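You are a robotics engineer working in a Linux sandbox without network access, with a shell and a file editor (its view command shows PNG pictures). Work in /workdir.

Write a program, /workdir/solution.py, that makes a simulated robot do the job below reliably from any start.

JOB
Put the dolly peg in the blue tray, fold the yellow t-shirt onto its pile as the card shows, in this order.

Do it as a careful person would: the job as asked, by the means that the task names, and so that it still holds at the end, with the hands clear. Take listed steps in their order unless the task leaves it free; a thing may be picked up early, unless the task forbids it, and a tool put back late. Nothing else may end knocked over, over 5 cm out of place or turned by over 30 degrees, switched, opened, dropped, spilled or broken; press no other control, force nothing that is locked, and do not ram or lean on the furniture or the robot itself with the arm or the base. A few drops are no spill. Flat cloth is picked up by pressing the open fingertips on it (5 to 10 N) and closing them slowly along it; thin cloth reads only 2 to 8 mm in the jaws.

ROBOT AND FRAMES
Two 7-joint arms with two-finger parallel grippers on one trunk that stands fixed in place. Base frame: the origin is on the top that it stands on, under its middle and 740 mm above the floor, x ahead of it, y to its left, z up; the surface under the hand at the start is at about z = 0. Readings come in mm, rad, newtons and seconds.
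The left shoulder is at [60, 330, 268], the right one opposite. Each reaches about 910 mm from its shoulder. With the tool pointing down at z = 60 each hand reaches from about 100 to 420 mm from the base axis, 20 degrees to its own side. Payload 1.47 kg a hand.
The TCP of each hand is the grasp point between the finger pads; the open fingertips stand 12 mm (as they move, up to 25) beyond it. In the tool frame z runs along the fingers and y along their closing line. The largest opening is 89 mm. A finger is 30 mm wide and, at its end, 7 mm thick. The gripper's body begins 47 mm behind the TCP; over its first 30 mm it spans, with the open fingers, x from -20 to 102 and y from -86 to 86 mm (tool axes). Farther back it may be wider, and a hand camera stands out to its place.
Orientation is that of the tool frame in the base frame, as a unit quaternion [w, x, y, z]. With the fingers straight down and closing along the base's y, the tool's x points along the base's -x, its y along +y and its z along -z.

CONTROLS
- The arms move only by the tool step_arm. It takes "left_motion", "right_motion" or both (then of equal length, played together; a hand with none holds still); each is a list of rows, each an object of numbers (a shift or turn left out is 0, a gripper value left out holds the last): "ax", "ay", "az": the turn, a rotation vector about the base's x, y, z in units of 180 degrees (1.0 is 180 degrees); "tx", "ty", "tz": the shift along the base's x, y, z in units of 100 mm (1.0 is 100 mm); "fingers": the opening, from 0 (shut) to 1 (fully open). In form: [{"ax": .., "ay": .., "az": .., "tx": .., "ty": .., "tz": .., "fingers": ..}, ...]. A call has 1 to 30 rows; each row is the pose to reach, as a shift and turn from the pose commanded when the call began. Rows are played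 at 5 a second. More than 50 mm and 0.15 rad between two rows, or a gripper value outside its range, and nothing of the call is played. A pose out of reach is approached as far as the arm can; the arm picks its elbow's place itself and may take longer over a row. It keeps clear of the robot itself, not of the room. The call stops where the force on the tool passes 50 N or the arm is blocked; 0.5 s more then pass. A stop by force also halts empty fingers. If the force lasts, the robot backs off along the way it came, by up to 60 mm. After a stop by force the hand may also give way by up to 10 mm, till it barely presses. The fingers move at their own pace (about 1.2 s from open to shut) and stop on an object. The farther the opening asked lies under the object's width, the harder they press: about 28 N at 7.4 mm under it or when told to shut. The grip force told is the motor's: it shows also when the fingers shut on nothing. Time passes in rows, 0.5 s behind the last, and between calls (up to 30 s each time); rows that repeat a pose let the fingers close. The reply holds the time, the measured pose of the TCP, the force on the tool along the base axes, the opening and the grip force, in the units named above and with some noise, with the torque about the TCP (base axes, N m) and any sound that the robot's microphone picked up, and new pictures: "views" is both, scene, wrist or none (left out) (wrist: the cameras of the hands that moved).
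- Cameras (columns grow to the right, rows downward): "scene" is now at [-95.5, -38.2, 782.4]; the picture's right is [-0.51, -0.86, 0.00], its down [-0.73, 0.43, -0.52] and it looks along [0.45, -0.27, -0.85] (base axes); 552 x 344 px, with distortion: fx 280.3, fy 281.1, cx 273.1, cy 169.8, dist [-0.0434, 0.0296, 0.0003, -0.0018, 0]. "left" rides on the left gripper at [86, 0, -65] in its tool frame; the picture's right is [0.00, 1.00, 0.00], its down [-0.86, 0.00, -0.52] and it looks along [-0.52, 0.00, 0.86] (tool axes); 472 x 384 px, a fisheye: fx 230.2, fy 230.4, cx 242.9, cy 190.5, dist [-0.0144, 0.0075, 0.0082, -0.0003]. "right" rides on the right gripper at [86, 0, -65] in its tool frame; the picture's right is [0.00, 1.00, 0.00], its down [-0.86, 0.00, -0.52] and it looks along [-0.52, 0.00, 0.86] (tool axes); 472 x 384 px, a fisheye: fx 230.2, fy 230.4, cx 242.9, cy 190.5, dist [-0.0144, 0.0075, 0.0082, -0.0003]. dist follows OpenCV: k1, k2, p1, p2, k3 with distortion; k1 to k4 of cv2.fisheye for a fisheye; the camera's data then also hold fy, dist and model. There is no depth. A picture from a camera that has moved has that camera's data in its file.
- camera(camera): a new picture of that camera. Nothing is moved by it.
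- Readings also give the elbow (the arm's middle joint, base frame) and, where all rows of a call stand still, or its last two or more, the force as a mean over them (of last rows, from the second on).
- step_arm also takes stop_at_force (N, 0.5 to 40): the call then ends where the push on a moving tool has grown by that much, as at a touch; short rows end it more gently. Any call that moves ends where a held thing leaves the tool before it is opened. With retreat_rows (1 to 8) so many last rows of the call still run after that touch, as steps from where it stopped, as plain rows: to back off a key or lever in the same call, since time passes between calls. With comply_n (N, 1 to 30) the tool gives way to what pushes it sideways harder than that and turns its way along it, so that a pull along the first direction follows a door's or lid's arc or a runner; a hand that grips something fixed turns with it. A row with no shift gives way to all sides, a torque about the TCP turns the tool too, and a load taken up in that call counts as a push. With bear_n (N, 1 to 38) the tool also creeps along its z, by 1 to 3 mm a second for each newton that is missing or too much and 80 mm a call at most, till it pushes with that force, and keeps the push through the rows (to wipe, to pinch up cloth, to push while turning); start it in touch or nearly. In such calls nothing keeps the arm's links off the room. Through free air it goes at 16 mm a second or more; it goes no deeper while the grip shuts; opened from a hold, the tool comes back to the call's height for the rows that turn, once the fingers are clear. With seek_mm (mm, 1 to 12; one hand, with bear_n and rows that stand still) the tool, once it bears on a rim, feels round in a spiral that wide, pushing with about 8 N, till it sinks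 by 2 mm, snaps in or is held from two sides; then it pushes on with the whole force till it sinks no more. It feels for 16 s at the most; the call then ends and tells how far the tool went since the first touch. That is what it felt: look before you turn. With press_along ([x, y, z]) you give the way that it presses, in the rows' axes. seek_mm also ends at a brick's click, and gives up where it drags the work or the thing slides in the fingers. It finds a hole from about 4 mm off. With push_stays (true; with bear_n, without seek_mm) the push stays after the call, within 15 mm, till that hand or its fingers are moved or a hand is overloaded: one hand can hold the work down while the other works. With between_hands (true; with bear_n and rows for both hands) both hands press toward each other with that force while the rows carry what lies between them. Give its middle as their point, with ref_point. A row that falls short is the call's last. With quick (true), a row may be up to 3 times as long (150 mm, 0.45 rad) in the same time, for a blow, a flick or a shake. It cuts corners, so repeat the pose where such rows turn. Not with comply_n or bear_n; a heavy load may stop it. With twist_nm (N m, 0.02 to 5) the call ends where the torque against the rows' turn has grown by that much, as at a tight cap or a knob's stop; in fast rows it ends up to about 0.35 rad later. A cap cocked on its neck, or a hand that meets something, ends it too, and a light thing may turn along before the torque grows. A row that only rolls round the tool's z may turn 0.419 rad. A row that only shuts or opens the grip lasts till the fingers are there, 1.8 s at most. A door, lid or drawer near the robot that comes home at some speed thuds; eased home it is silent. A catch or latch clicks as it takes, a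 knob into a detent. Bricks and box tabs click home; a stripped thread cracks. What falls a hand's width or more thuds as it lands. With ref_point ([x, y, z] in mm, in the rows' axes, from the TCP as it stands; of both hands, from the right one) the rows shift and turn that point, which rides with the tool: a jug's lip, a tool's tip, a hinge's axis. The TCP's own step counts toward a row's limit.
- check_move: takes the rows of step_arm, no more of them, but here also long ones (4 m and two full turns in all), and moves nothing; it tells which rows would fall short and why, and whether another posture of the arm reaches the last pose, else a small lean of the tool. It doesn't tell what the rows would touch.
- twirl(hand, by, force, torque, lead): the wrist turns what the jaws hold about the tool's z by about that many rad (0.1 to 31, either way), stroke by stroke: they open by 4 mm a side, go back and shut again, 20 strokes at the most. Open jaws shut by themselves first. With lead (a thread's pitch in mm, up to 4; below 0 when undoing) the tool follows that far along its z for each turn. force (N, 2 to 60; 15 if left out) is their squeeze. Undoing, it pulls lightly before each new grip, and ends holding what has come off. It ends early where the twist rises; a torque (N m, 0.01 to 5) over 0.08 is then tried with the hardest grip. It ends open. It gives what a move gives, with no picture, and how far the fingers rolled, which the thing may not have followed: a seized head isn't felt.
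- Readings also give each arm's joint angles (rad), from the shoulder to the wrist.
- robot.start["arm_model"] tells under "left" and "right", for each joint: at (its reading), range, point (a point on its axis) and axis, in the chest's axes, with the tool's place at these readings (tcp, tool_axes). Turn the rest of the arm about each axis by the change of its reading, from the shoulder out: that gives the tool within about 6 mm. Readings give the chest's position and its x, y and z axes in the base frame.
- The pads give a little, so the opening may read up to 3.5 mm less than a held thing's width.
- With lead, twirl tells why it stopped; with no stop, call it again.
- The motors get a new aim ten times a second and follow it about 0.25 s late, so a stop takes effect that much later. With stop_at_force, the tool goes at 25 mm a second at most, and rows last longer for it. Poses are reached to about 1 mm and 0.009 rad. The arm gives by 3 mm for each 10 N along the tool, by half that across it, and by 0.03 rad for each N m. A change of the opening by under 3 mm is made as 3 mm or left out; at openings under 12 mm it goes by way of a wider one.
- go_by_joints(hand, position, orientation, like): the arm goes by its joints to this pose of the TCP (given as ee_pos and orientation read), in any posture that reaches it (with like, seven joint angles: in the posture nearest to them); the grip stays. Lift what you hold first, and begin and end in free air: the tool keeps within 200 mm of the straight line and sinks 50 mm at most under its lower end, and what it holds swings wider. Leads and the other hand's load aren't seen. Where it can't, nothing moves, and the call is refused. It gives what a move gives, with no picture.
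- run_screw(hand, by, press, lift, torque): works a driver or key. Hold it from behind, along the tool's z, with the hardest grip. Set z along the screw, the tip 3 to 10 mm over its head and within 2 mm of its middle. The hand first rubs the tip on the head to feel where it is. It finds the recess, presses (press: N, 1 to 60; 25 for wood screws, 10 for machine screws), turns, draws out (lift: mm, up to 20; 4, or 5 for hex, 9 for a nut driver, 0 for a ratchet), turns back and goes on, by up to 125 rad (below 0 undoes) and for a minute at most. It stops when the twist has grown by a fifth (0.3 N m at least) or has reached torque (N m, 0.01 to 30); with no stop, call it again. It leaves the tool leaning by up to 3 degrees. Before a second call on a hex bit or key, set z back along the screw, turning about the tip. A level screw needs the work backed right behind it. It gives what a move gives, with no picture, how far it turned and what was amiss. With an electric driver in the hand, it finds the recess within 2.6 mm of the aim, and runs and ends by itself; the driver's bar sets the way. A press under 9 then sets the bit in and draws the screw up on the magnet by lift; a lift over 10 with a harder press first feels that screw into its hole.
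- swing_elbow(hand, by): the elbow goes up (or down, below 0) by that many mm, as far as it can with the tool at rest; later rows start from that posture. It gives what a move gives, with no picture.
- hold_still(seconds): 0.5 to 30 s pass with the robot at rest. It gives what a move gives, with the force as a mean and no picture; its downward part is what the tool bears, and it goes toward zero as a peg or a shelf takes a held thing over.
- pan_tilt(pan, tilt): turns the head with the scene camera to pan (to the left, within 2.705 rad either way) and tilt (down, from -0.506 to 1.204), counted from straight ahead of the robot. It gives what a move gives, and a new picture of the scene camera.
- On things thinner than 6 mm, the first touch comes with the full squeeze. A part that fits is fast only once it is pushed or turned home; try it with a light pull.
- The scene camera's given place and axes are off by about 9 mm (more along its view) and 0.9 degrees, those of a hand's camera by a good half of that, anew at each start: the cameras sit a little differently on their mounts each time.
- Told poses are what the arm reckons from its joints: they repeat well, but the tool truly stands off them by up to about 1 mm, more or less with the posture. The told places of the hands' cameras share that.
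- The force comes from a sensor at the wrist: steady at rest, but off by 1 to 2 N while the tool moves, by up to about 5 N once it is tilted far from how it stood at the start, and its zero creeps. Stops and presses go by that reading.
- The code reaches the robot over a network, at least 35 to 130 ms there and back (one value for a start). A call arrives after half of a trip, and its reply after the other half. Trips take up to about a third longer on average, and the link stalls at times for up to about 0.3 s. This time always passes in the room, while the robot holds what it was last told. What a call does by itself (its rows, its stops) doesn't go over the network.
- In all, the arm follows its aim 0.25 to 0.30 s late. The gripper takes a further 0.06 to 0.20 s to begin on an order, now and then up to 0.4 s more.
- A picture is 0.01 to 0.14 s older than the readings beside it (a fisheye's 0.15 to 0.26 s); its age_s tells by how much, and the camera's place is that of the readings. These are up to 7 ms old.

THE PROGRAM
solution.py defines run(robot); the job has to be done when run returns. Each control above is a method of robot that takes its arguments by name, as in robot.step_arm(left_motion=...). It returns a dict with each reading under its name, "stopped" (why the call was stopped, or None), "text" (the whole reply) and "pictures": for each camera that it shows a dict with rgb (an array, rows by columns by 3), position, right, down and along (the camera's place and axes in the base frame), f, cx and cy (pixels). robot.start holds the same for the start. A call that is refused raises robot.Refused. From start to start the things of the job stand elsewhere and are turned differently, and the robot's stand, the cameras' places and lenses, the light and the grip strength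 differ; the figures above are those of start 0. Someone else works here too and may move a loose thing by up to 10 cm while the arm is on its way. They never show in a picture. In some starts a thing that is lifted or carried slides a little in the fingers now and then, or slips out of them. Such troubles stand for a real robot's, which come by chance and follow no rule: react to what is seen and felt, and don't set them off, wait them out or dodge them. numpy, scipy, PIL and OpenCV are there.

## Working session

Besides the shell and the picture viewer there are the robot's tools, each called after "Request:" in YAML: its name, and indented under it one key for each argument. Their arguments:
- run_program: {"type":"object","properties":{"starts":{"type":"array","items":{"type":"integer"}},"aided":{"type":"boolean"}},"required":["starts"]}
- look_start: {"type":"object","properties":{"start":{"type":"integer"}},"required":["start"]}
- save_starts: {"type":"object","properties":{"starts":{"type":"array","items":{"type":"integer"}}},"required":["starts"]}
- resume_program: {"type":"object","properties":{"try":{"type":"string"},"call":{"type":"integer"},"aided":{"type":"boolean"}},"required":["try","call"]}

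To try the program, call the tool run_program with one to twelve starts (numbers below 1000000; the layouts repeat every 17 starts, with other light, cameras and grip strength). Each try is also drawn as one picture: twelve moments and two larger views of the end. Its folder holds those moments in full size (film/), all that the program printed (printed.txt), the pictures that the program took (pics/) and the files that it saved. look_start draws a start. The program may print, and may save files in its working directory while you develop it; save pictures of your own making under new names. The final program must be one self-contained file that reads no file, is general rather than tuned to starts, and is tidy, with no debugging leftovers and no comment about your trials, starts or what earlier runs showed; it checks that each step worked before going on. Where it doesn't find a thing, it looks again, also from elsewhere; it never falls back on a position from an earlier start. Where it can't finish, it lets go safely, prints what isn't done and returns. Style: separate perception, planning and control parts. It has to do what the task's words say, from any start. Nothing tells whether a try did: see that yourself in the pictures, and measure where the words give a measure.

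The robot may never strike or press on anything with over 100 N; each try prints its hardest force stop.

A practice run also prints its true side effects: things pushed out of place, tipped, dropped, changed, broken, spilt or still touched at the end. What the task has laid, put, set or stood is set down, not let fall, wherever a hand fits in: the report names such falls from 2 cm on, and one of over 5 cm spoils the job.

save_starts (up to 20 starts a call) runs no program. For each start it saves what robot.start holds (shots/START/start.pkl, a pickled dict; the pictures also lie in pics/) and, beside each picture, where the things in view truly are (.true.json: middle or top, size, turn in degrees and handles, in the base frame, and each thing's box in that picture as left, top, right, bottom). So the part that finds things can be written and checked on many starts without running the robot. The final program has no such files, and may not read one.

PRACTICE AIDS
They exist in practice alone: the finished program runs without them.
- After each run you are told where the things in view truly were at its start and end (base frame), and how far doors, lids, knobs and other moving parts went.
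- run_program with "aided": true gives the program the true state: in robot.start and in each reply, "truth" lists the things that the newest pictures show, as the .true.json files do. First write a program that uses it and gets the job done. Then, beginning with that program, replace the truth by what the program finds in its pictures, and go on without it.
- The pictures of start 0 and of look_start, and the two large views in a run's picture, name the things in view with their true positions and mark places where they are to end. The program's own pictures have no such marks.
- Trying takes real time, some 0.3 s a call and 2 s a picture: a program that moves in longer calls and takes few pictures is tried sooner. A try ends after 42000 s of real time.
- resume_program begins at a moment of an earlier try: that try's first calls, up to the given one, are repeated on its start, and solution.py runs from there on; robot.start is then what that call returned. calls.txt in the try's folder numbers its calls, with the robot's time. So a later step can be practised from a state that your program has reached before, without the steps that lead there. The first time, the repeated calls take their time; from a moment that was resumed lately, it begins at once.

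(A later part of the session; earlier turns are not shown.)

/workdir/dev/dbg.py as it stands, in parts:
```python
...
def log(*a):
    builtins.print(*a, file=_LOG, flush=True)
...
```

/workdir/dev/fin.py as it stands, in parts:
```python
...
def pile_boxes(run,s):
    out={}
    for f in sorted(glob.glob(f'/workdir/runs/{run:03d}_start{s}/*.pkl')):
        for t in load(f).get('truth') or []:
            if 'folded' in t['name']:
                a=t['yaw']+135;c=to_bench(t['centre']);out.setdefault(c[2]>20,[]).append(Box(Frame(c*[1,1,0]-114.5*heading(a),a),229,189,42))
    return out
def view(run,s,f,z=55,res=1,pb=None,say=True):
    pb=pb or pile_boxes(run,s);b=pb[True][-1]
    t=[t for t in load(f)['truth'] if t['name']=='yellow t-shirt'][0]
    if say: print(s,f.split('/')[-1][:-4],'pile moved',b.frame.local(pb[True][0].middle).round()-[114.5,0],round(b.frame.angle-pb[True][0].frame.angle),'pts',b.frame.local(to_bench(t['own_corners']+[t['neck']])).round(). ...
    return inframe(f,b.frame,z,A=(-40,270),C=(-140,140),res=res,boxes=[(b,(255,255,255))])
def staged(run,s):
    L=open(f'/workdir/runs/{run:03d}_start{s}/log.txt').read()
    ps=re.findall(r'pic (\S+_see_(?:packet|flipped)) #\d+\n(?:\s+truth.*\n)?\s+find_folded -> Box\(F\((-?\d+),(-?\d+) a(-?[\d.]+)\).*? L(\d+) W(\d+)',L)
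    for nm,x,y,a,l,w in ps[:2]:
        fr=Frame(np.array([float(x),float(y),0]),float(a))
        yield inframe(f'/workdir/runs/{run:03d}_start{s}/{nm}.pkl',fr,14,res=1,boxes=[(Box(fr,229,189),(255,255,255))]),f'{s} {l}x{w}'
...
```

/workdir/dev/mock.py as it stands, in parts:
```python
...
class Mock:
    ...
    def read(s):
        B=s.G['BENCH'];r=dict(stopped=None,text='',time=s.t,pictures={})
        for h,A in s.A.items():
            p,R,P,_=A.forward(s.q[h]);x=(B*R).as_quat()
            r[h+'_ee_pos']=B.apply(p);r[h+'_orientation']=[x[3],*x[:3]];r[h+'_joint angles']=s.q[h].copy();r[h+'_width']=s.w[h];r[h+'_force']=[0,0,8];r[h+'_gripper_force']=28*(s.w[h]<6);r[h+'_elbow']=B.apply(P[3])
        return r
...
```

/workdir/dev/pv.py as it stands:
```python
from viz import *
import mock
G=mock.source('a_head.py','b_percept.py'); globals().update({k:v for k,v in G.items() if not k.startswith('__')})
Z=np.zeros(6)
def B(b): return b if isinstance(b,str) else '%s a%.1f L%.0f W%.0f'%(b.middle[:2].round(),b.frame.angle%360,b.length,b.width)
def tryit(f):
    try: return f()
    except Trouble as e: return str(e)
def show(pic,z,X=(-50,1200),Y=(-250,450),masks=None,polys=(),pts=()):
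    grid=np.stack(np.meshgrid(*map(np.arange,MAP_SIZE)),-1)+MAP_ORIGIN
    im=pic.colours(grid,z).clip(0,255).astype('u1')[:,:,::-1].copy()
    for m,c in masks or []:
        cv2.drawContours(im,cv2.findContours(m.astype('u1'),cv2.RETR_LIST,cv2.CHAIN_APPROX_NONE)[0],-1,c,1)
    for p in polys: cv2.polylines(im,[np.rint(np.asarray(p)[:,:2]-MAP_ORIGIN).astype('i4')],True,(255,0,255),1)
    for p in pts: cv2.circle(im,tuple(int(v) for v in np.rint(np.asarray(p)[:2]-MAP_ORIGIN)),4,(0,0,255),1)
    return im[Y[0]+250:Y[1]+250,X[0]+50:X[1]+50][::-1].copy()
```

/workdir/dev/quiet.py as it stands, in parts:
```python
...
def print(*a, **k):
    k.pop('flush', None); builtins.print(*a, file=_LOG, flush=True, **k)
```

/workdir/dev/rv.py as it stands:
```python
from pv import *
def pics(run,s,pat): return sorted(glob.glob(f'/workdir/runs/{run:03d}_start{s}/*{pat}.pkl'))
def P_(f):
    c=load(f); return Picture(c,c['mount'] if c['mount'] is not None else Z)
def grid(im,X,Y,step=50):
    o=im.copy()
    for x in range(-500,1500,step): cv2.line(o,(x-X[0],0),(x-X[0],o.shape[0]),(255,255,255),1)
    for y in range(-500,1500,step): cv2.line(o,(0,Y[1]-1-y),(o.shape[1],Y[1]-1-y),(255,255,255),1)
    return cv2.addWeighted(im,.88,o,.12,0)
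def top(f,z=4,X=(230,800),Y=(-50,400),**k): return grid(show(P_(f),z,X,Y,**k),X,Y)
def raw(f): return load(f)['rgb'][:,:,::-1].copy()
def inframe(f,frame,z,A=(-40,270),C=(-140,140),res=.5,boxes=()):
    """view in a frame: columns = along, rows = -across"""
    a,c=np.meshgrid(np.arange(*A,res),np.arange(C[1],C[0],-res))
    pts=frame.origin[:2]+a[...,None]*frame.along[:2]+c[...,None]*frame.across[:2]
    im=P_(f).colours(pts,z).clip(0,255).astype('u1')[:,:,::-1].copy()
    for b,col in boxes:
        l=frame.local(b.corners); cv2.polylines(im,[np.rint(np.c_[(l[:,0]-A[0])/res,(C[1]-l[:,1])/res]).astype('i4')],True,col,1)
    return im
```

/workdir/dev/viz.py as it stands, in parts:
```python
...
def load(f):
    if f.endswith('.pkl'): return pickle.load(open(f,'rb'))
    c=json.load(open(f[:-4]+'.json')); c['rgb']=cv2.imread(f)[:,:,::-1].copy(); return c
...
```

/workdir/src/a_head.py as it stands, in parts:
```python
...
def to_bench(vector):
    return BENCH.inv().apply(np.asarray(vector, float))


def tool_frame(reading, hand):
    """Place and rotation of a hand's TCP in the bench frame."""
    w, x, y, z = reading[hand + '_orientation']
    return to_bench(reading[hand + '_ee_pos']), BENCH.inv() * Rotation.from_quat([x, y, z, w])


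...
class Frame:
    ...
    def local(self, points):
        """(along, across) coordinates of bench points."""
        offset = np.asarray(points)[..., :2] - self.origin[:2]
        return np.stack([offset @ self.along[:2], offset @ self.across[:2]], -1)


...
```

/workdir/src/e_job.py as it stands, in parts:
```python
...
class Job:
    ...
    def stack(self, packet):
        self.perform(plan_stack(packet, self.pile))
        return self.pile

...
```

```bash
cd /workdir/dev; cat t24.py; cat fin.py; cat sm.py; cat t12.py; cat t23.py
```

```text
from rv import *
import re
run=int(sys.argv[1]);ims=[];lab=[]
for s in map(int,sys.argv[2:]):
    L=open(f'/workdir/runs/{run:03d}_start{s}/log.txt').read()
    for nm,x,y,a in re.findall(r'pic (\S+_see_(?:half_folded|strip)) #\d+\n(?:\s+truth.*\n)?\s+find_\w+ -> \w+\(F\((-?\d+),(-?\d+) a(-?[\d.]+)\)',L):
        fr=Frame(np.array([float(x),float(y),0]),float(a)); h='half' in nm
        ims.append(inframe(f'/workdir/runs/{run:03d}_start{s}/{nm}.pkl',fr,5,A=(-15,460),C=(-20,340) if h else (-115,245),res=1));lab.append(str(s))
mont(ims,'m1.png',4,1,lab)
"""end states in the frame of the true top shirt of the pile"""
from rv import *
import re
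def pile_boxes(run,s):
    out={}
    for f in sorted(glob.glob(f'/workdir/runs/{run:03d}_start{s}/*.pkl')):
        for t in load(f).get('truth') or []:
            if 'folded' in t['name']:
                a=t['yaw']+135;c=to_bench(t['centre']);out.setdefault(c[2]>20,[]).append(Box(Frame(c*[1,1,0]-114.5*heading(a),a),229,189,42))
    return out
def view(run,s,f,z=55,res=1,pb=None,say=True):
    pb=pb or pile_boxes(run,s);b=pb[True][-1]
    t=[t for t in load(f)['truth'] if t['name']=='yellow t-shirt'][0]
    if say: print(s,f.split('/')[-1][:-4],'pile moved',b.frame.local(pb[True][0].middle).round()-[114.5,0],round(b.frame.angle-pb[True][0].frame.angle),'pts',b.frame.local(to_bench(t['own_corners']+[t['neck']])).round().astype(int).tolist(),'top',t['top_z'],'mid',b.frame.local(to_bench(t['centre'])).round())
    return inframe(f,b.frame,z,A=(-40,270),C=(-140,140),res=res,boxes=[(b,(255,255,255))])
def staged(run,s):
    L=open(f'/workdir/runs/{run:03d}_start{s}/log.txt').read()
    ps=re.findall(r'pic (\S+_see_(?:packet|flipped)) #\d+\n(?:\s+truth.*\n)?\s+find_folded -> Box\(F\((-?\d+),(-?\d+) a(-?[\d.]+)\).*? L(\d+) W(\d+)',L)
    for nm,x,y,a,l,w in ps[:2]:
        fr=Frame(np.array([float(x),float(y),0]),float(a))
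        yield inframe(f'/workdir/runs/{run:03d}_start{s}/{nm}.pkl',fr,14,res=1,boxes=[(Box(fr,229,189),(255,255,255))]),f'{s} {l}x{w}'
if __name__=='__main__':
    run=int(sys.argv[1]);ims=[];lab=[]
    for s in map(int,sys.argv[2:]):
        pb=pile_boxes(run,s)
        row=list(staged(run,s))+[(view(run,s,f,62,pb=pb),'') for f in pics(run,s,'_stack_right')[-2:-1]]+[(view(run,s,f,pb=pb),'') for f in pics(run,s,'_see_stacked')[-1:]+pics(run,s,'_post')]
        row+=[(row[0][0]*0,'')]*(6-len(row))
        ims+=[r[0] for r in row];lab+=[r[1] for r in row]
    mont(ims,'m1.png',6,1,lab)
"""one-line summaries of a run"""
import sys,re,glob
r=int(sys.argv[1])
for d in sorted(glob.glob(f'/workdir/runs/{r:03d}_start*'),key=lambda d:int(d.split('start')[-1])):
    try: L=open(d+'/log.txt').read().split('\n')
    except: continue
    print(d.split('_')[-1],L[0][8:] if L[0].startswith('variant') else '')
    out=[];prev=0;mx=0
    for i,l in enumerate(L):
        m=re.search(r'real=(\d+)',l)
        if m: mx=max(mx,int(m[1])-prev);prev=int(m[1])
        if l.startswith('== ') and l.split()[1] in('turn_over','fold_side','fold_hem','flip','stack'): out.append('|'+l.split()[1][-4:])
        if l.startswith('  bear') and not L[i+1].startswith('  bear'):
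            w=re.findall(r' w([\d.]+)',l); out.append('p'+'/'.join(x for x in w if float(x)<13))
        if 'HELD' in l: out.append('H'+'/'.join(re.findall(r': ([\d.]+)',l)))
        if re.match(r'\s+find_(half_)?folded',l): out.append(re.sub(r' mid \[.*?\]| top\d+|Box|Half|F','',l.split('->')[-1].strip()))
        if 'FAILED' in l: out.append(l.strip()[:70])
    tops=re.findall(r'top ([\d.]+)\n','\n'.join(L)+'\n')
    print('   ',' '.join(out),'top',tops[-1:] ,'real',prev,'max',mx)
import re,sys,glob
r=int(sys.argv[1])
for d in sorted(glob.glob(f'/workdir/runs/{r:03d}_start*'),key=lambda d:int(d.split('start')[-1])):
    try: L=open(d+'/log.txt').read().split('\n')
    except: continue
    st='';prev=0;pt=0;acc={};tops={}
    for l in L:
        if l.startswith('== '): st=l.split()[1]
        m=re.search(r'^\s+(\w+) #\d+ t=([\d.]+) real=(\d+)',l)
        if m:
            a=acc.setdefault(st,{});k=m[1];a[k]=a.get(k,0)+int(m[3])-prev;a['mx']=max(a.get('mx',0),int(m[3])-prev);prev=int(m[3])
        m=re.search(r'truth .* top ([\d.]+)',l)
        if m: tops.setdefault(st,float(m[1]))
    print(d.split('_')[-1],' | '.join('%s b%d s%d j%d mx%d top%s'%(s[-4:],a.get('bear',0),a.get('step',0),a.get('jump',0),a['mx'],tops.get(s,'')) for s,a in acc.items() if s not in('calibrate',)))
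"""truth points at each look, in the fitted frame"""
from rv import *
import re
run=int(sys.argv[1])
for s in map(int,sys.argv[2:]):
    L=open(f'/workdir/runs/{run:03d}_start{s}/log.txt').read()
    print(s)
    for t,k,x,y,an,rest in re.findall(r'truth (\[.*\]) top.*\n\s+find_(shirt|half_folded|folded|packet) -> \w*\(?F\((-?\d+),(-?\d+) a(-?[\d.]+)\)(.*)',L):
        print('   %-12s'%k,Frame(np.array([float(x),float(y),0]),float(an)).local(np.array(eval(t),float)).round().astype(int).tolist(),re.sub(r'mid \[.*?\]','',rest))
```

View /workdir/dev/m1.png

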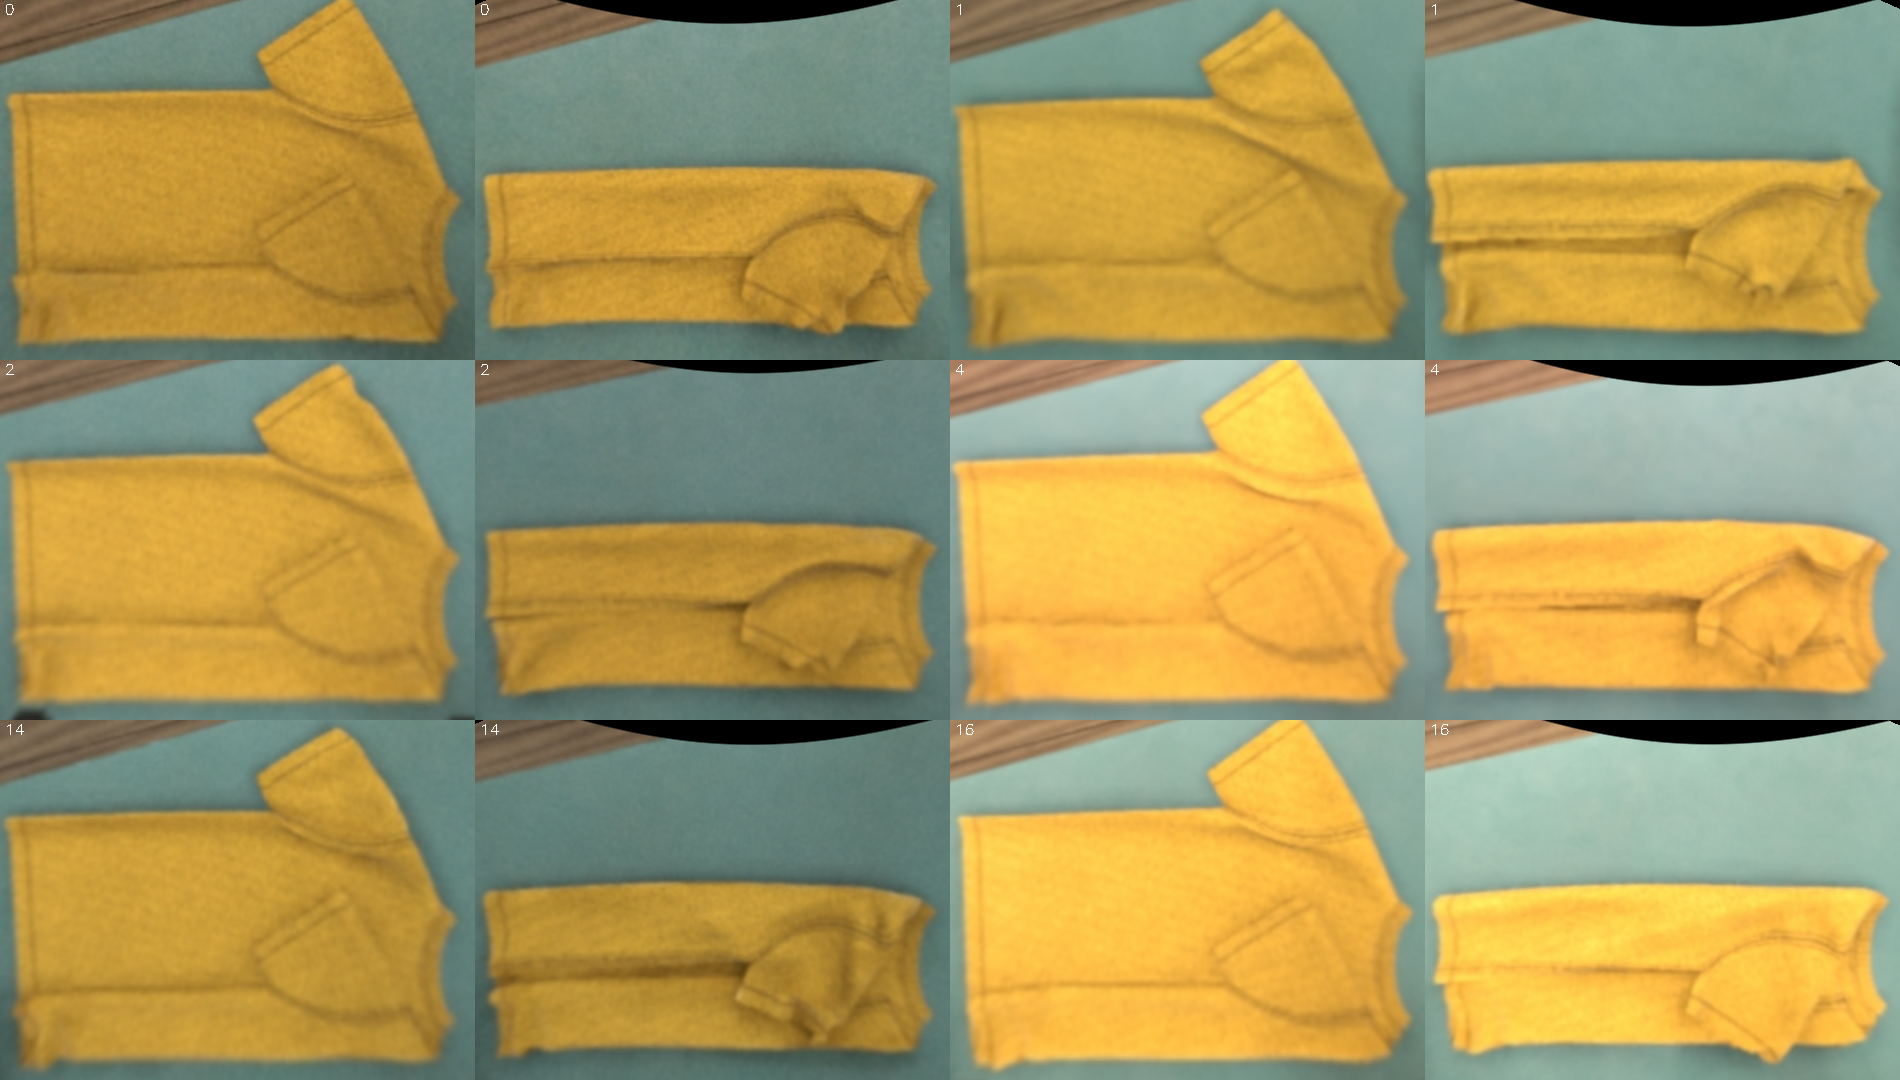

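```bash
cd /workdir/dev; export PYTHONPATH=.:$PYTHONPATH; python sm.py 25; python fin.py 25 0 1 2 4 14 16; grep -n "bl, br\|aa, ag\|ca, cg\|sa, sg" old021/c_plan.py
```

```text
start0 0 {}
    |over p p H4.4/4.0 ((269,81 a-15.2) corner [ -4. 247.] tip [328. 343.]) |side p p2.4 H3.2/2.4 ((290,174 a-14.8) L443 W154) flank 79 |_hem p p H4.0/3.6 ((391,145 a-16.5) L224 W167) flank 83 |flip p p H7.6/7.6 ((618,322 a249.8) L228 W170) flank 87 |tack p p H6.8 top ['80.0'] real 6450 max 275
start1 1 {'fscoop': ('left',)}
    |over p p H4.0/4.4 ((330,76 a-14.9) corner [ -6. 235.] tip [311. 330.]) |side p H2.4/2.8 ((352,160 a-12.9) L438 W166) flank 85 |_hem p p H5.2/4.4 ((386,136 a-9.3) L222 W180) flank 87 |flip p p p H7.6/8.4 ((603,322 a254.9) L224 W177) flank 88 |tack p p H6.4 top ['78.0'] real 6314 max 240
start2 2 {'sg': 25, 'so': 21, 'sw': 30, 'bl': -20}
    |over p H4.0/3.3 ((300,69 a-13.7) corner [ -3. 239.] tip [321. 335.]) |side p H2.6/2.0 ((316,149 a-11.1) L443 W161) flank 83 |_hem p p p4.0 p4.0 H5.0/4.0 ((392,143 a-10.4) L214 W188) flank 95 |flip p p H7.3/7.3 find_folded AILED NotSeen('the shirt shows the wrong side') find_folded FAILED NotSeen('the shirt shows the wrong side') find_folded AILED NotSeen('the shirt shows the wrong side') find_folded FAILED NotSeen('the shirt shows the wrong side') find_folded AILED NotSeen('the shirt shows the wrong side') find_folded FAILED NotSeen('the shirt shows the wrong side') find_folded AILED NotSeen('the shirt is not folded to the size it should have') find_folded FAILED NotSeen('the shirt is not folded to the size it sho ((485,181 a-15.0) L188 W218) flank 85 |flip p p H5.3/4.3 find_folded AILED NotSeen('the shirt shows the wrong side') find_folded FAILED NotSeen('the shirt shows the wrong side') find_folded AILED NotSeen('the shirt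 shows the wrong side') find_folded FAILED NotSeen('the shirt shows the wrong side') find_folded AILED NotSeen('the shirt shows the wrong side') find_folded FAILED NotSeen('the shirt shows the wrong side') ((475,179 a-15.4) L214 W210) flank 109 |flip p p H4.0/6.3 find_folded AILED NotSeen('the shirt is not folded to the size it should have') find_folded FAILED NotSeen('the shirt is not folded to the size it sho find_folded AILED NotSeen('the shirt is not folded to the size it should have') find_folded FAILED NotSeen('the shirt is not folded to the size it sho find_folded AILED NotSeen('the shirt is not folded to the size it should have') find_folded FAILED NotSeen('the shirt is not folded to the size it sho top ['38.0'] real 7867 max 228
start4 4 {'so': 24, 'sz': 18, 'sw': 44}
    |over p p H4.0/4.5 ((272,72 a-14.1) corner [ -6. 238.] tip [322. 344.]) |side p H2.4/2.4 ((288,159 a-11.8) L445 W164) flank 84 |_hem p p H3.2/3.5 ((392,131 a-9.9) L226 W175) flank 88 |flip p p H7.7/7.2 ((605,325 a252.8) L219 W173) flank 88 |tack p p H6.4 top ['82.0'] real 6077 max 223
start14 14 {'sg': 36, 'so': 29, 'sz': 20, 'sw': 48}
    |over p p H5.2/4.0 ((280,78 a-15.2) corner [ -6. 244.] tip [321. 332.]) |side p H2.8/2.8 ((299,164 a-13.0) L442 W164) flank 84 |_hem p p p p H6.0/4.8 ((397,140 a-15.3) L224 W178) flank 90 |flip p p H7.6/7.2 ((604,325 a253.2) L216 W180) flank 91 |tack p p H7.2 top ['79.0'] real 6573 max 423
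start16 16 {'fb': 0, 'fg': 50, 'bl': -20, 'so': 24, 'sz': 18, 'sw': 44}
    |over p p H4.4/3.2 ((272,76 a-15.1) corner [ -3. 243.] tip [326. 346.]) |side p H2.4/2.4 ((292,155 a-12.2) L444 W157) flank 81 |_hem p p H5.2/4.0 ((384,132 a-11.9) L219 W176) flank 88 |flip p H8.0/7.6 ((607,326 a253.5) L228 W171) flank 89 |tack p p H5.2 top ['78.0'] real 6182 max 250
0 46_stack_right pile moved [ 0.5 -0. ] 0 pts [[197, 55], [186, -40], [138, 65], [123, -69], [208, -20]] top 94.0 mid [96.  6.]
0 51_see_stacked pile moved [ 0.5 -0. ] 0 pts [[199, 55], [186, -40], [138, 82], [123, -68], [211, -18]] top 79.0 mid [95.  9.]
0 53_post pile moved [ 0.5 -0. ] 0 pts [[199, 56], [186, -40], [138, 83], [122, -67], [211, -16]] top 80.0 mid [95.  9.]
1 46_stack_right pile moved [-0.5  0. ] 0 pts [[207, 16], [202, -63], [114, 64], [123, -54], [214, 11]] top 101.0 mid [99.  5.]
1 51_see_stacked pile moved [-0.5  0. ] 0 pts [[208, 17], [202, -63], [115, 67], [123, -54], [213, 12]] top 80.0 mid [98.  8.]
1 53_post pile moved [-0.5  0. ] 0 pts [[208, 17], [202, -64], [115, 67], [123, -57], [213, 9]] top 78.0 mid [98.  6.]
4 46_stack_right pile moved [-0.5  0. ] 0 pts [[196, 29], [193, -40], [124, 59], [138, -67], [211, -11]] top 97.0 mid [100.   4.]
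4 51_see_stacked pile moved [-0.5  0. ] 0 pts [[196, 32], [193, -40], [125, 62], [138, -64], [211, -1]] top 81.0 mid [99.  8.]
4 53_post pile moved [-0.5  0. ] 0 pts [[196, 32], [193, -40], [124, 62], [138, -63], [211, 1]] top 82.0 mid [99.  8.]
14 46_stack_right pile moved [-0.5 -0. ] 0 pts [[218, 53], [201, -57], [117, 66], [116, -60], [197, -15]] top 109.0 mid [94.  8.]
14 51_see_stacked pile moved [-0.5 -0. ] 0 pts [[218, 58], [201, -57], [113, 79], [116, -59], [198, -12]] top 79.0 mid [93. 13.]
14 53_post pile moved [-0.5 -0. ] 0 pts [[218, 58], [201, -57], [113, 79], [116, -59], [198, -12]] top 79.0 mid [93. 13.]
16 46_stack_right pile moved [-0.5  0. ] 0 pts [[210, -103], [112, -191], [126, 69], [158, -55], [225, -6]] top 84.0 mid [103. -34.]
16 51_see_stacked pile moved [-0.5  0. ] 0 pts [[210, -103], [112, -190], [121, 87], [158, -55], [224, 0]] top 82.0 mid [101. -31.]
16 53_post pile moved [-0.5  0. ] 0 pts [[210, -105], [112, -190], [121, 84], [161, -58], [226, -1]] top 78.0 mid [101. -34.]
12:    aa, ag, ab, als, ars, ah = 20, 50, 1, 20, 0, 10
13:    ca, cg, cb, ch, ct, cs, ci, cl, cy, cw, cscoop = 13, 38, 0, 43, 22, 18, 17, 2, 11, 2, True
14:    bl, br, reach = 4, 23, 805
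15:    sa, sg, so, sz, sl, ss, st, sw = 0.46, 42, 36, 28, 15, 36, 4.0, 30
```

View /workdir/dev/m1.png

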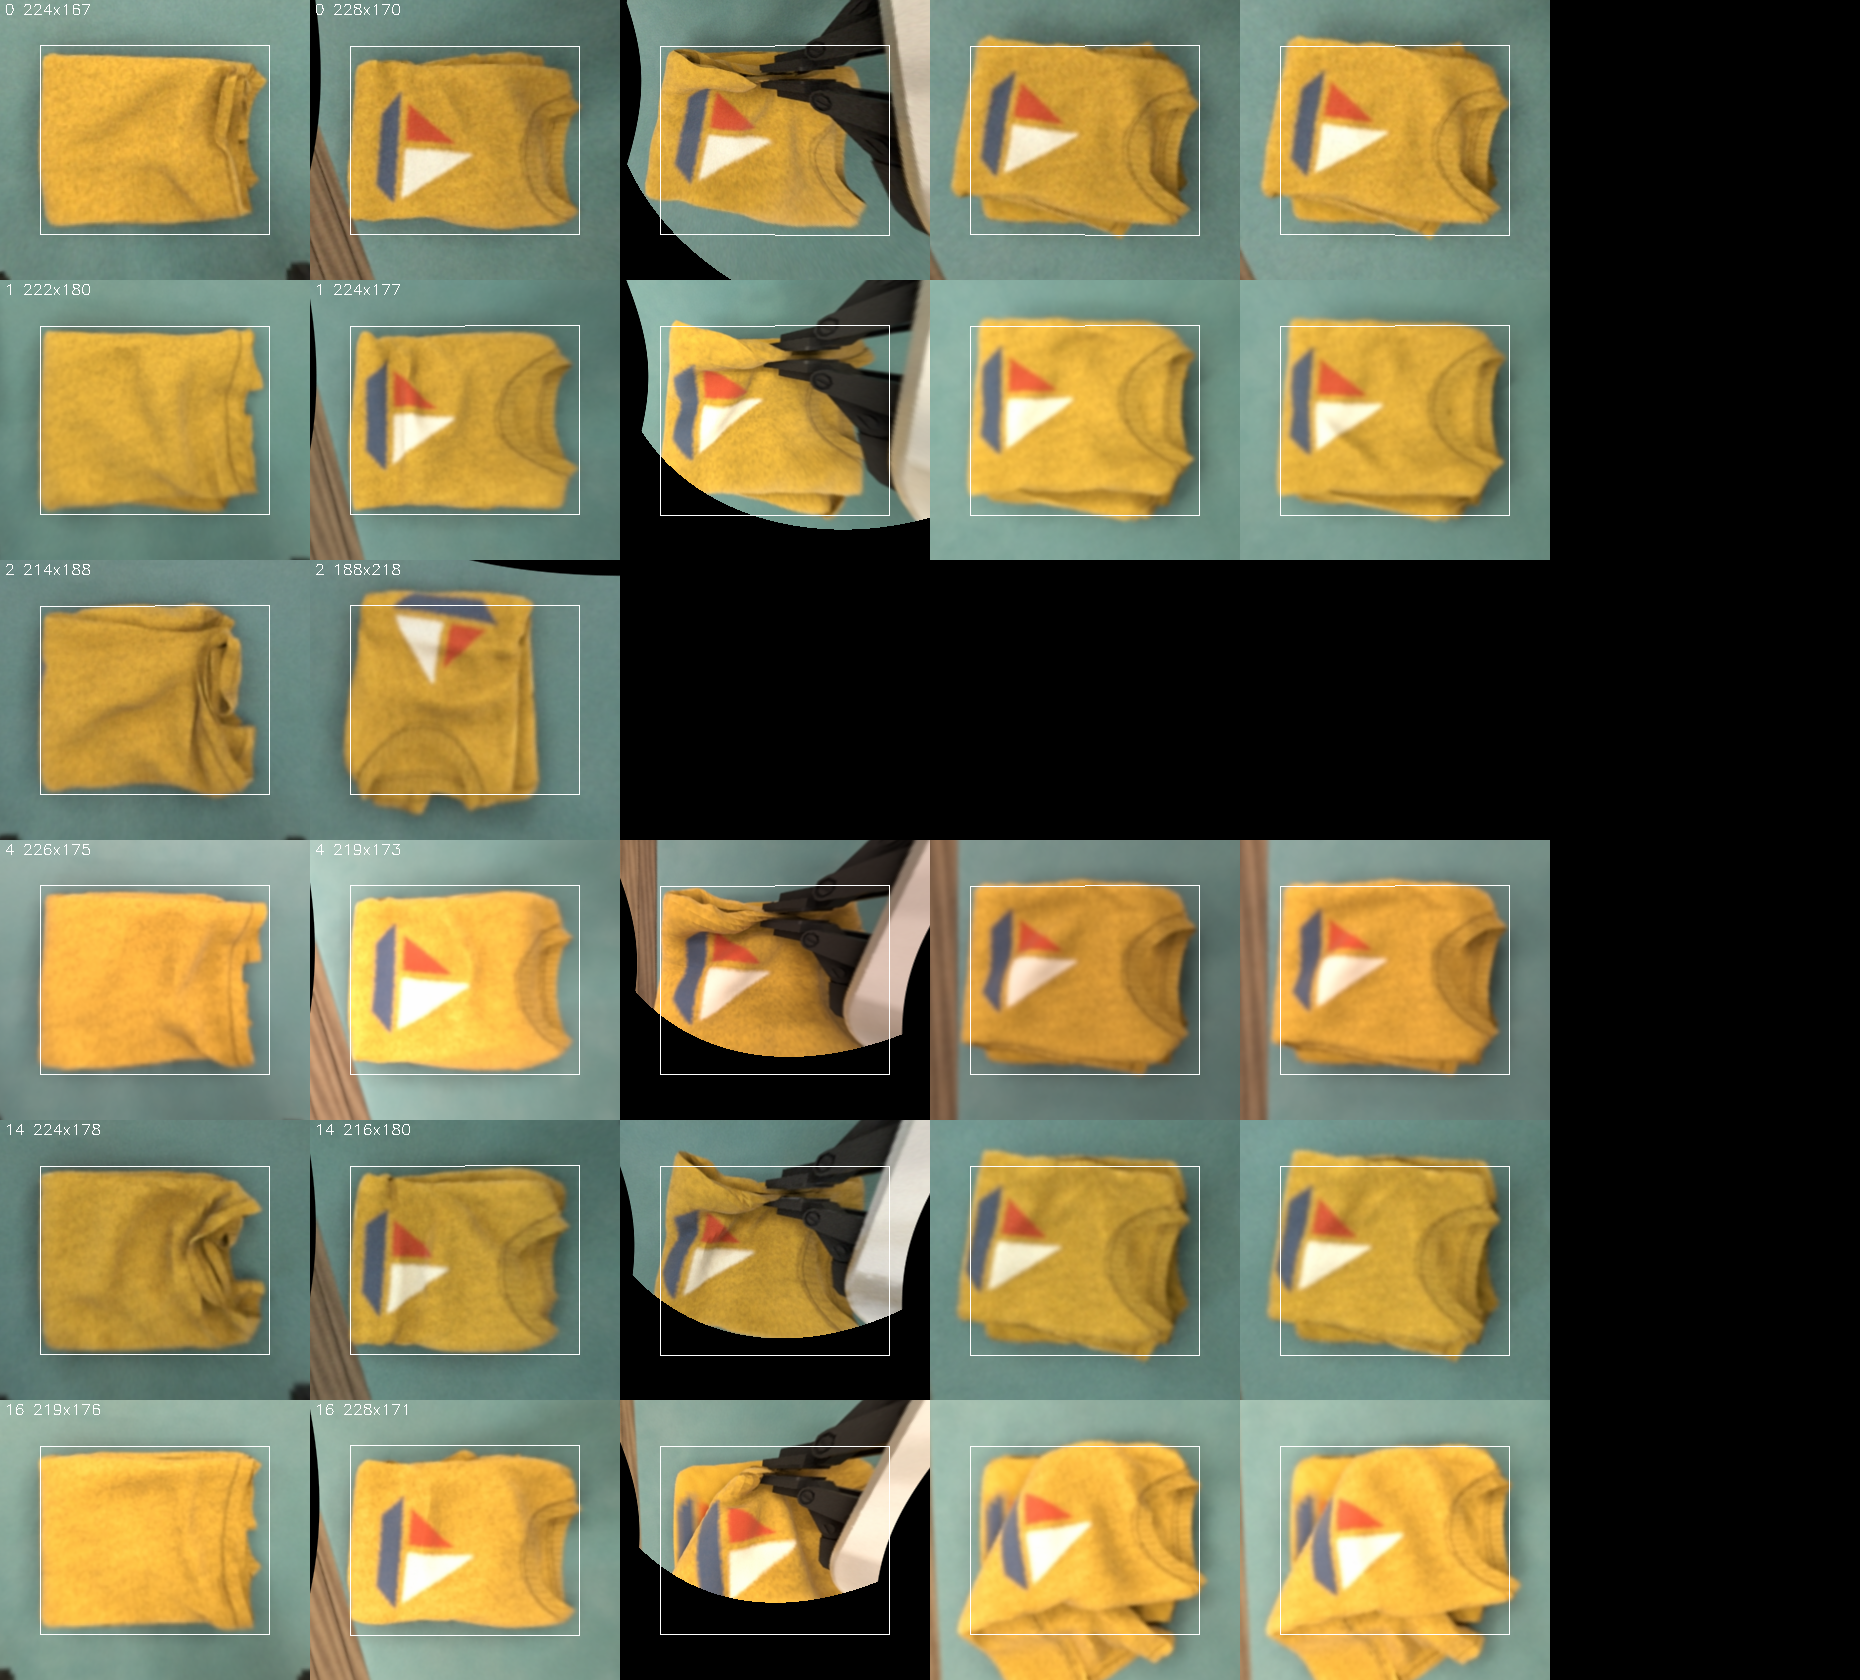

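```bash
cd /workdir/dev; export PYTHONPATH=.:$PYTHONPATH; cat rv.py; cat > t25.py <<'E'
"""print angle before and after stacking"""
from fin import *
def boat(im):
    im=im.astype(float)+1; r,g,b=im.transpose(2,0,1)
    m=((b>0.95*r)&(b>1.02*g)&(im.max(-1)>30)).astype(np.uint8); m=cv2.morphologyEx(m,cv2.MORPH_OPEN,np.ones((3,3)))
    n,lab,st,ce=cv2.connectedComponentsWithStats(m)
    if n<2: return None
    k=1+np.argmax(st[1:,4]); ys,xs=np.nonzero(lab==k)
    sl=np.polyfit(ys,xs,1)[0]
    return round(-math.degrees(math.atan(-sl)),1), round(xs.mean()-40), round(140-ys.mean())
for run in map(int,sys.argv[1:]):
  for d in sorted(glob.glob(f'/workdir/runs/{run:03d}_start*'),key=lambda d:int(d.split('start')[-1])):
    s=int(d.split('start')[-1])
    try:
        L=open(d+'/log.txt').read()
        pb=pile_boxes(run,s); st=list(staged(run,s))
        f=pics(run,s,'_see_stacked')[-1:] or pics(run,s,'')[-1:]
        rel=pics(run,s,'_stack_right')[-2]
        rd=load(rel)['reading']; tcp,rot=tool_frame(rd,'right'); z=rot.apply([0,0,1]); fr=pb[True][-1].frame
        lean=np.degrees(np.arcsin([z@fr.along,z@fr.across]))
        t=[t for t in load(f[0])['truth'] if t['name']=='yellow t-shirt'][0]
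        print(run,s,L.split('\n')[0][8:70],'pile',round(fr.angle%360),'lean',lean.round(),'F',st[1][1],boat(st[1][0]),'G',boat(view(run,s,f[0],pb=pb,say=False)),'mid',fr.local(to_bench(t['centre'])).round(),'top',t['top_z'], re.findall(r'HELD stack.*: ([\d.]+)',L))
    except Exception as e: print(run,s,'ERR',repr(e)[:60])
E
python t25.py 20 21 25; grep -A14 "== fold_hem" ../runs/025_start2/log.txt | cut -c1-170 | head -5; for s in 2 14; do awk '/== fold_hem/,/HELD fold_hem/' ../runs/025_start$s/log.txt | grep -E "^  (step|bear)" | cut -c1-150 ; done
```

```text
from pv import *
def pics(run,s,pat): return sorted(glob.glob(f'/workdir/runs/{run:03d}_start{s}/*{pat}.pkl'))
def P_(f):
    c=load(f); return Picture(c,c['mount'] if c['mount'] is not None else Z)
def grid(im,X,Y,step=50):
    o=im.copy()
    for x in range(-500,1500,step): cv2.line(o,(x-X[0],0),(x-X[0],o.shape[0]),(255,255,255),1)
    for y in range(-500,1500,step): cv2.line(o,(0,Y[1]-1-y),(o.shape[1],Y[1]-1-y),(255,255,255),1)
    return cv2.addWeighted(im,.88,o,.12,0)
def top(f,z=4,X=(230,800),Y=(-50,400),**k): return grid(show(P_(f),z,X,Y,**k),X,Y)
def raw(f): return load(f)['rgb'][:,:,::-1].copy()
def inframe(f,frame,z,A=(-40,270),C=(-140,140),res=.5,boxes=()):
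    """view in a frame: columns = along, rows = -across"""
    a,c=np.meshgrid(np.arange(*A,res),np.arange(C[1],C[0],-res))
    pts=frame.origin[:2]+a[...,None]*frame.along[:2]+c[...,None]*frame.across[:2]
    im=P_(f).colours(pts,z).clip(0,255).astype('u1')[:,:,::-1].copy()
    for b,col in boxes:
        l=frame.local(b.corners); cv2.polylines(im,[np.rint(np.c_[(l[:,0]-A[0])/res,(C[1]-l[:,1])/res]).astype('i4')],True,col,1)
    return im
20 0 ERR KeyError('right_orientation')
20 1 ERR KeyError('right_orientation')
20 2 ERR KeyError('right_orientation')
20 3 ERR IndexError('list index out of range')
20 4 ERR KeyError('right_orientation')
20 5 ERR KeyError('right_orientation')
20 6 ERR KeyError('right_orientation')
20 7 ERR IndexError('list index out of range')
20 9 ERR IndexError('list index out of range')
20 10 ERR KeyError('right_orientation')
20 12 ERR KeyError('right_orientation')
20 13 ERR KeyError('right_orientation')
21 3 ERR KeyError('right_orientation')
21 4 ERR IndexError('list index out of range')
21 5 ERR KeyError('right_orientation')
21 6 ERR KeyError('right_orientation')
21 7 ERR IndexError('list index out of range')
21 8 ERR IndexError('list index out of range')
21 9 ERR KeyError('right_orientation')
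21 11 ERR KeyError('right_orientation')
21 12 ERR KeyError('right_orientation')
21 14 ERR KeyError('right_orientation')
21 15 ERR KeyError('right_orientation')
21 16 ERR KeyError('right_orientation')
25 0 ERR KeyError('right_orientation')
25 1 ERR KeyError('right_orientation')
25 2 ERR IndexError('list index out of range')
25 4 ERR KeyError('right_orientation')
25 14 ERR KeyError('right_orientation')
25 16 ERR KeyError('right_orientation')
== fold_hem Box(F(316,149 a-11.1) mid [533. 107.] L443 W161 top6) flank 83
  jump #107 t=149.9 real=1190 l [201 480 250] F[0 0 0] w15.5 q7=-0.48 eY284 | r [317  87 116] F[0 0 0] w88.8 q7=2.84 eY-222
  jump #108 t=152.8 real=1196 l [341 207 115] F[ 0  1 -1] w15.5 q7=1.22 eY277 | r [317  87 117] F[0 0 0] w88.8 q7=2.84 eY-223
    pic 19_fold_hem #110
      truth [[321, 136, 15], [319, 152, 13], [631, 27, 22], [668, 149, 14], [740, 69, 2]] top 35.0
  step #111 t=155.9 real=1220 l [340 207   8] F[0 1 0] w37.6 q7=1.12 eY274 | r [317  87   6] F[1 0 2] w38.0 q7=2.84 eY-177
  bear #112 t=157.1 real=1248 l [343 206   5] F[0 0 6] w38.0 q7=1.11 eY274 | r [317  88   5] F[ 1 -1  7] w38.3 q7=2.85 eY-175
  bear #113 t=157.9 real=1270 l [343 206   5] F[-2  1  9] w38.0 q7=1.11 eY274 | r [317  88   5] F[ 1 -1  7] w38.3 q7=2.85 eY-175
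  step #114 t=159.3 real=1305 l [344 207   5] F[-1  0  8] w30.4 q7=1.11 eY274 | r [318  88   5] F[ 2 -2  8] w28.4 q7=2.85 eY-175
  step #115 t=160.6 real=1341 l [344 207   6] F[ 1 -1  6] w21.1 q7=1.11 eY274 | r [317  89   6] F[ 2 -2  8] w18.8 q7=2.85 eY-175
  step #116 t=161.9 real=1378 l [343 207   6] F[0 0 8] w12.9 q7=1.11 eY274 | r [318  89   6] F[ 2 -1  7] w12.5 q7=2.84 eY-176
  step #117 t=163.9 real=1473 l [344 207   5] F[ 1 -1  8] w2.6 q7=1.10 eY275 | r [317  90   5] F[ 2 -1  8] w4.0 q7=2.85 eY-174
  step #118 t=164.8 real=1515 l [336 208  23] F[ 0  0 -1] w2.6 q7=1.14 eY274 | r [316  84  23] F[1 0 0] w4.0 q7=2.83 eY-190
  step #119 t=165.7 real=1550 l [340 207   9] F[0 1 0] w2.6 q7=1.12 eY274 | r [316  86   6] F[0 0 3] w4.0 q7=2.84 eY-178
  step #120 t=167.1 real=1599 l [340 206   9] F[ 0  1 -1] w37.6 q7=1.12 eY274 | r [316  86   6] F[0 0 3] w4.0 q7=2.84 eY-178
  step #121 t=168.3 real=1634 l [345 207   8] F[0 1 0] w47.9 q7=1.13 eY274 | r [316  86   6] F[0 0 3] w4.0 q7=2.84 eY-178
  bear #122 t=169.5 real=1675 l [345 207   3] F[-1  3  8] w48.8 q7=1.13 eY274 | r [316  86   6] F[0 0 3] w4.0 q7=2.84 eY-178
  bear #123 t=170.2 real=1701 l [347 206   3] F[1 0 7] w48.5 q7=1.15 eY273 | r [316  86   6] F[0 0 3] w4.0 q7=2.84 eY-178
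  step #124 t=171.6 real=1741 l [349 206   4] F[ 2 -1  6] w39.3 q7=1.15 eY273 | r [316  86   6] F[0 0 2] w4.0 q7=2.84 eY-178
  step #125 t=172.9 real=1777 l [350 206   5] F[ 2 -2  6] w30.0 q7=1.16 eY272 | r [316  86   6] F[0 0 3] w4.0 q7=2.84 eY-178
  step #126 t=174.2 real=1812 l [350 206   5] F[ 2 -3  6] w20.8 q7=1.17 eY272 | r [316  86   6] F[0 0 2] w4.0 q7=2.84 eY-178
  step #127 t=175.6 real=1864 l [350 206   6] F[ 3 -3  6] w11.6 q7=1.18 eY272 | r [316  86   6] F[0 0 3] w4.0 q7=2.84 eY-178
  step #128 t=177.3 real=2009 l [351 206   5] F[ 2 -4  8] w5.0 q7=1.18 eY272 | r [316  86   6] F[0 0 3] w4.0 q7=2.84 eY-178
  step #129 t=178.2 real=2076 l [338 208  22] F[ 0  1 -1] w5.0 q7=1.14 eY274 | r [318  88  26] F[1 0 0] w4.0 q7=2.85 eY-189
  step #112 t=151.7 real=1130 l [326 221   8] F[0 0 0] w37.6 q7=1.06 eY279 | r [298 100   6] F[0 0 2] w38.4 q7=2.82 eY-172
  bear #113 t=153.0 real=1160 l [328 221   5] F[ 0 -1  6] w38.4 q7=1.05 eY279 | r [298 100   4] F[ 1 -1  7] w38.8 q7=2.83 eY-171
  bear #114 t=153.8 real=1178 l [329 221   5] F[ 0 -1  7] w38.0 q7=1.04 eY279 | r [298 100   4] F[ 1 -1  7] w38.8 q7=2.83 eY-171
  step #115 t=155.0 real=1208 l [330 221   6] F[ 0 -2  8] w28.4 q7=1.03 eY279 | r [299 101   5] F[ 2 -2  9] w30.4 q7=2.82 eY-172
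  step #116 t=156.3 real=1238 l [329 222   6] F[ 1 -2  7] w22.0 q7=1.03 eY279 | r [299 101   6] F[ 2 -1  7] w20.8 q7=2.83 eY-172
  step #117 t=157.6 real=1277 l [329 222   6] F[0 0 9] w12.4 q7=1.02 eY280 | r [299 101   6] F[ 2 -1  6] w13.2 q7=2.83 eY-171
  step #118 t=158.8 real=1313 l [330 221   6] F[ 0 -2 10] w2.8 q7=1.02 eY280 | r [299 101   5] F[ 1 -1  9] w4.0 q7=2.82 eY-171
  step #119 t=159.7 real=1338 l [321 222  22] F[0 0 0] w2.8 q7=1.08 eY278 | r [296  96  22] F[0 0 0] w2.8 q7=2.83 eY-189
  step #120 t=160.5 real=1358 l [326 222  10] F[0 0 0] w2.8 q7=1.07 eY279 | r [298 100   6] F[-1  0  4] w2.8 q7=2.83 eY-172
  step #121 t=162.0 real=1404 l [326 222   9] F[0 0 0] w38.0 q7=1.07 eY279 | r [298 100   6] F[0 1 3] w38.0 q7=2.83 eY-173
  step #122 t=163.1 real=1450 l [330 221   9] F[0 0 0] w48.0 q7=1.06 eY279 | r [302  99   4] F[0 0 2] w48.0 q7=2.81 eY-171
  bear #123 t=164.3 real=1501 l [333 221   4] F[0 0 6] w48.4 q7=1.06 eY279 | r [302 100   3] F[ 1 -1  8] w48.4 q7=2.82 eY-169
  bear #124 t=165.1 real=1533 l [333 220   4] F[ 1 -1  6] w48.8 q7=1.07 eY279 | r [302 100   3] F[ 0 -1  8] w48.4 q7=2.83 eY-169
  step #125 t=166.4 real=1580 l [334 221   5] F[ 0 -1  8] w39.2 q7=1.07 eY279 | r [302 100   4] F[ 2 -2  8] w39.2 q7=2.82 eY-171
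  step #126 t=167.7 real=1618 l [335 221   6] F[ 1 -2  8] w30.0 q7=1.07 eY279 | r [303 101   5] F[ 2 -1  8] w30.0 q7=2.82 eY-171
  step #127 t=169.0 real=1660 l [334 221   7] F[ 1 -1  8] w22.4 q7=1.07 eY278 | r [303 101   5] F[ 2 -1  8] w22.4 q7=2.82 eY-171
  step #128 t=170.3 real=1701 l [333 221   7] F[ 0 -1  7] w12.8 q7=1.07 eY279 | r [302 100   5] F[2 0 7] w13.2 q7=2.81 eY-172
  step #129 t=171.5 real=1742 l [334 221   6] F[ 1 -2  8] w6.0 q7=1.07 eY279 | r [303 101   5] F[ 1 -1  9] w4.8 q7=2.81 eY-170
  step #130 t=172.4 real=1771 l [326 221  22] F[0 0 0] w6.0 q7=1.09 eY279 | r [300  96  21] F[0 0 0] w4.8 q7=2.81 eY-186
```

```bash
cd /workdir/dev; export PYTHONPATH=.:$PYTHONPATH; sed -i "s/rd=load(rel)\['reading'\]; tcp,rot=tool_frame(rd,'right'); z=rot.apply(\[0,0,1\]);/rd=load(rel); z=to_bench(0.86*np.array(rd['along'])-0.52*np.array(rd['down']));/" t25.py; python t25.py 20 21 25
```

```text
20 0 ERR IndexError('list index out of range')
20 1 ERR IndexError('list index out of range')
20 2 ERR IndexError('list index out of range')
20 3 ERR IndexError('list index out of range')
20 4 ERR IndexError('list index out of range')
20 5 ERR IndexError('list index out of range')
20 6 ERR IndexError('list index out of range')
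20 7 ERR IndexError('list index out of range')
20 9 ERR IndexError('list index out of range')
20 10 ERR IndexError('list index out of range')
20 12 ERR IndexError('list index out of range')
20 13 ERR IndexError('list index out of range')
21 3 3 {} pile 265 lean [-14.  10.] F 3 242x204 (0.4, 117, 0) G (1.2, 117, 4) mid [103.  -2.] top 80.0 ['6.5']
21 4 ERR IndexError('list index out of range')
21 5 5 {'six': True} pile 287 lean [-6. 21.] F 5 234x200 (-0.8, 116, 0) G (2.8, 114, -2) mid [107.  -1.] top 84.0 ['6.8']
21 6 6 {'sa': 0.42, 'sz': 34, 'depth': 3} pile 298 lean [ 3. 24.] F 6 233x197 (-3.0, 114, 1) G (1.6, 110, 9) mid [100.  11.] top 95.0 ['6.7']
21 7 ERR IndexError('list index out of range')
21 8 ERR IndexError('list index out of range')
21 9 9 {'sa': 0.5, 'depth': 3} pile 246 lean [-18.   4.] F 9 225x194 (-1.5, 112, -1) G (-3.9, 117, 4) mid [104.  14.] top 94.0 ['8.5']
21 11 11 {'sa': 0.39} pile 278 lean [-9. 20.] F 11 229x200 (-1.8, 113, -1) G (6.1, 108, -4) mid [100.  -0.] top 90.0 ['7.2']
21 12 12 {'sc': -18, 'depth': 0} pile 282 lean [-5.  8.] F 12 230x199 (0.6, 114, -1) G (1.4, 119, 1) mid [109.  -2.] top 87.0 ['6.7']
21 14 14 {'depth': 3} pile 260 lean [-22.  18.] F 14 236x200 (-0.5, 115, 0) G (1.8, 110, 1) mid [93. -2.] top 73.0 ['6.4']
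21 15 15 {'sa': 0.48, 'sg': 34, 'six': True} pile 249 lean [-14.   3.] F 15 233x199 (-0.1, 116, 0) G (-0.8, 116, 3) mid [103.  -1.] top 83.0 ['6.9']
21 16 16 {'sz': 34, 'sw': 22} pile 267 lean [-21.  24.] F 16 231x194 (-1.8, 115, 0) G (1.3, 113, 2) mid [96.  8.] top 82.0 ['6.8']
25 0 0 {} pile 243 lean [-13.  -4.] F 0 228x170 (0.6, 114, -1) G (2.1, 111, 4) mid [95.  9.] top 79.0 ['6.8']
25 1 1 {'fscoop': ('left',)} pile 257 lean [-14.   6.] F 1 224x177 (0.0, 111, -2) G (0.6, 113, 5) mid [98.  8.] top 80.0 ['6.4']
25 2 ERR IndexError('list index out of range')
25 4 4 {'so': 24, 'sz': 18, 'sw': 44} pile 270 lean [-18.  18.] F 4 219x173 (0.1, 112, 0) G (0.6, 110, 6) mid [99.  8.] top 81.0 ['6.4']
25 14 14 {'sg': 36, 'so': 29, 'sz': 20, 'sw': 48} pile 260 lean [-21.  17.] F 14 216x180 (-3.4, 109, 1) G (0.0, 111, 4) mid [93. 13.] top 79.0 ['7.2']
25 16 16 {'fb': 0, 'fg': 50, 'bl': -20, 'so': 24, 'sz': 18, 'sw': 44 pile 267 lean [-21.  24.] F 16 228x171 (-0.6, 115, 1) G (-5.8, 118, -1) mid [101. -31.] top 82.0 ['5.2']
```

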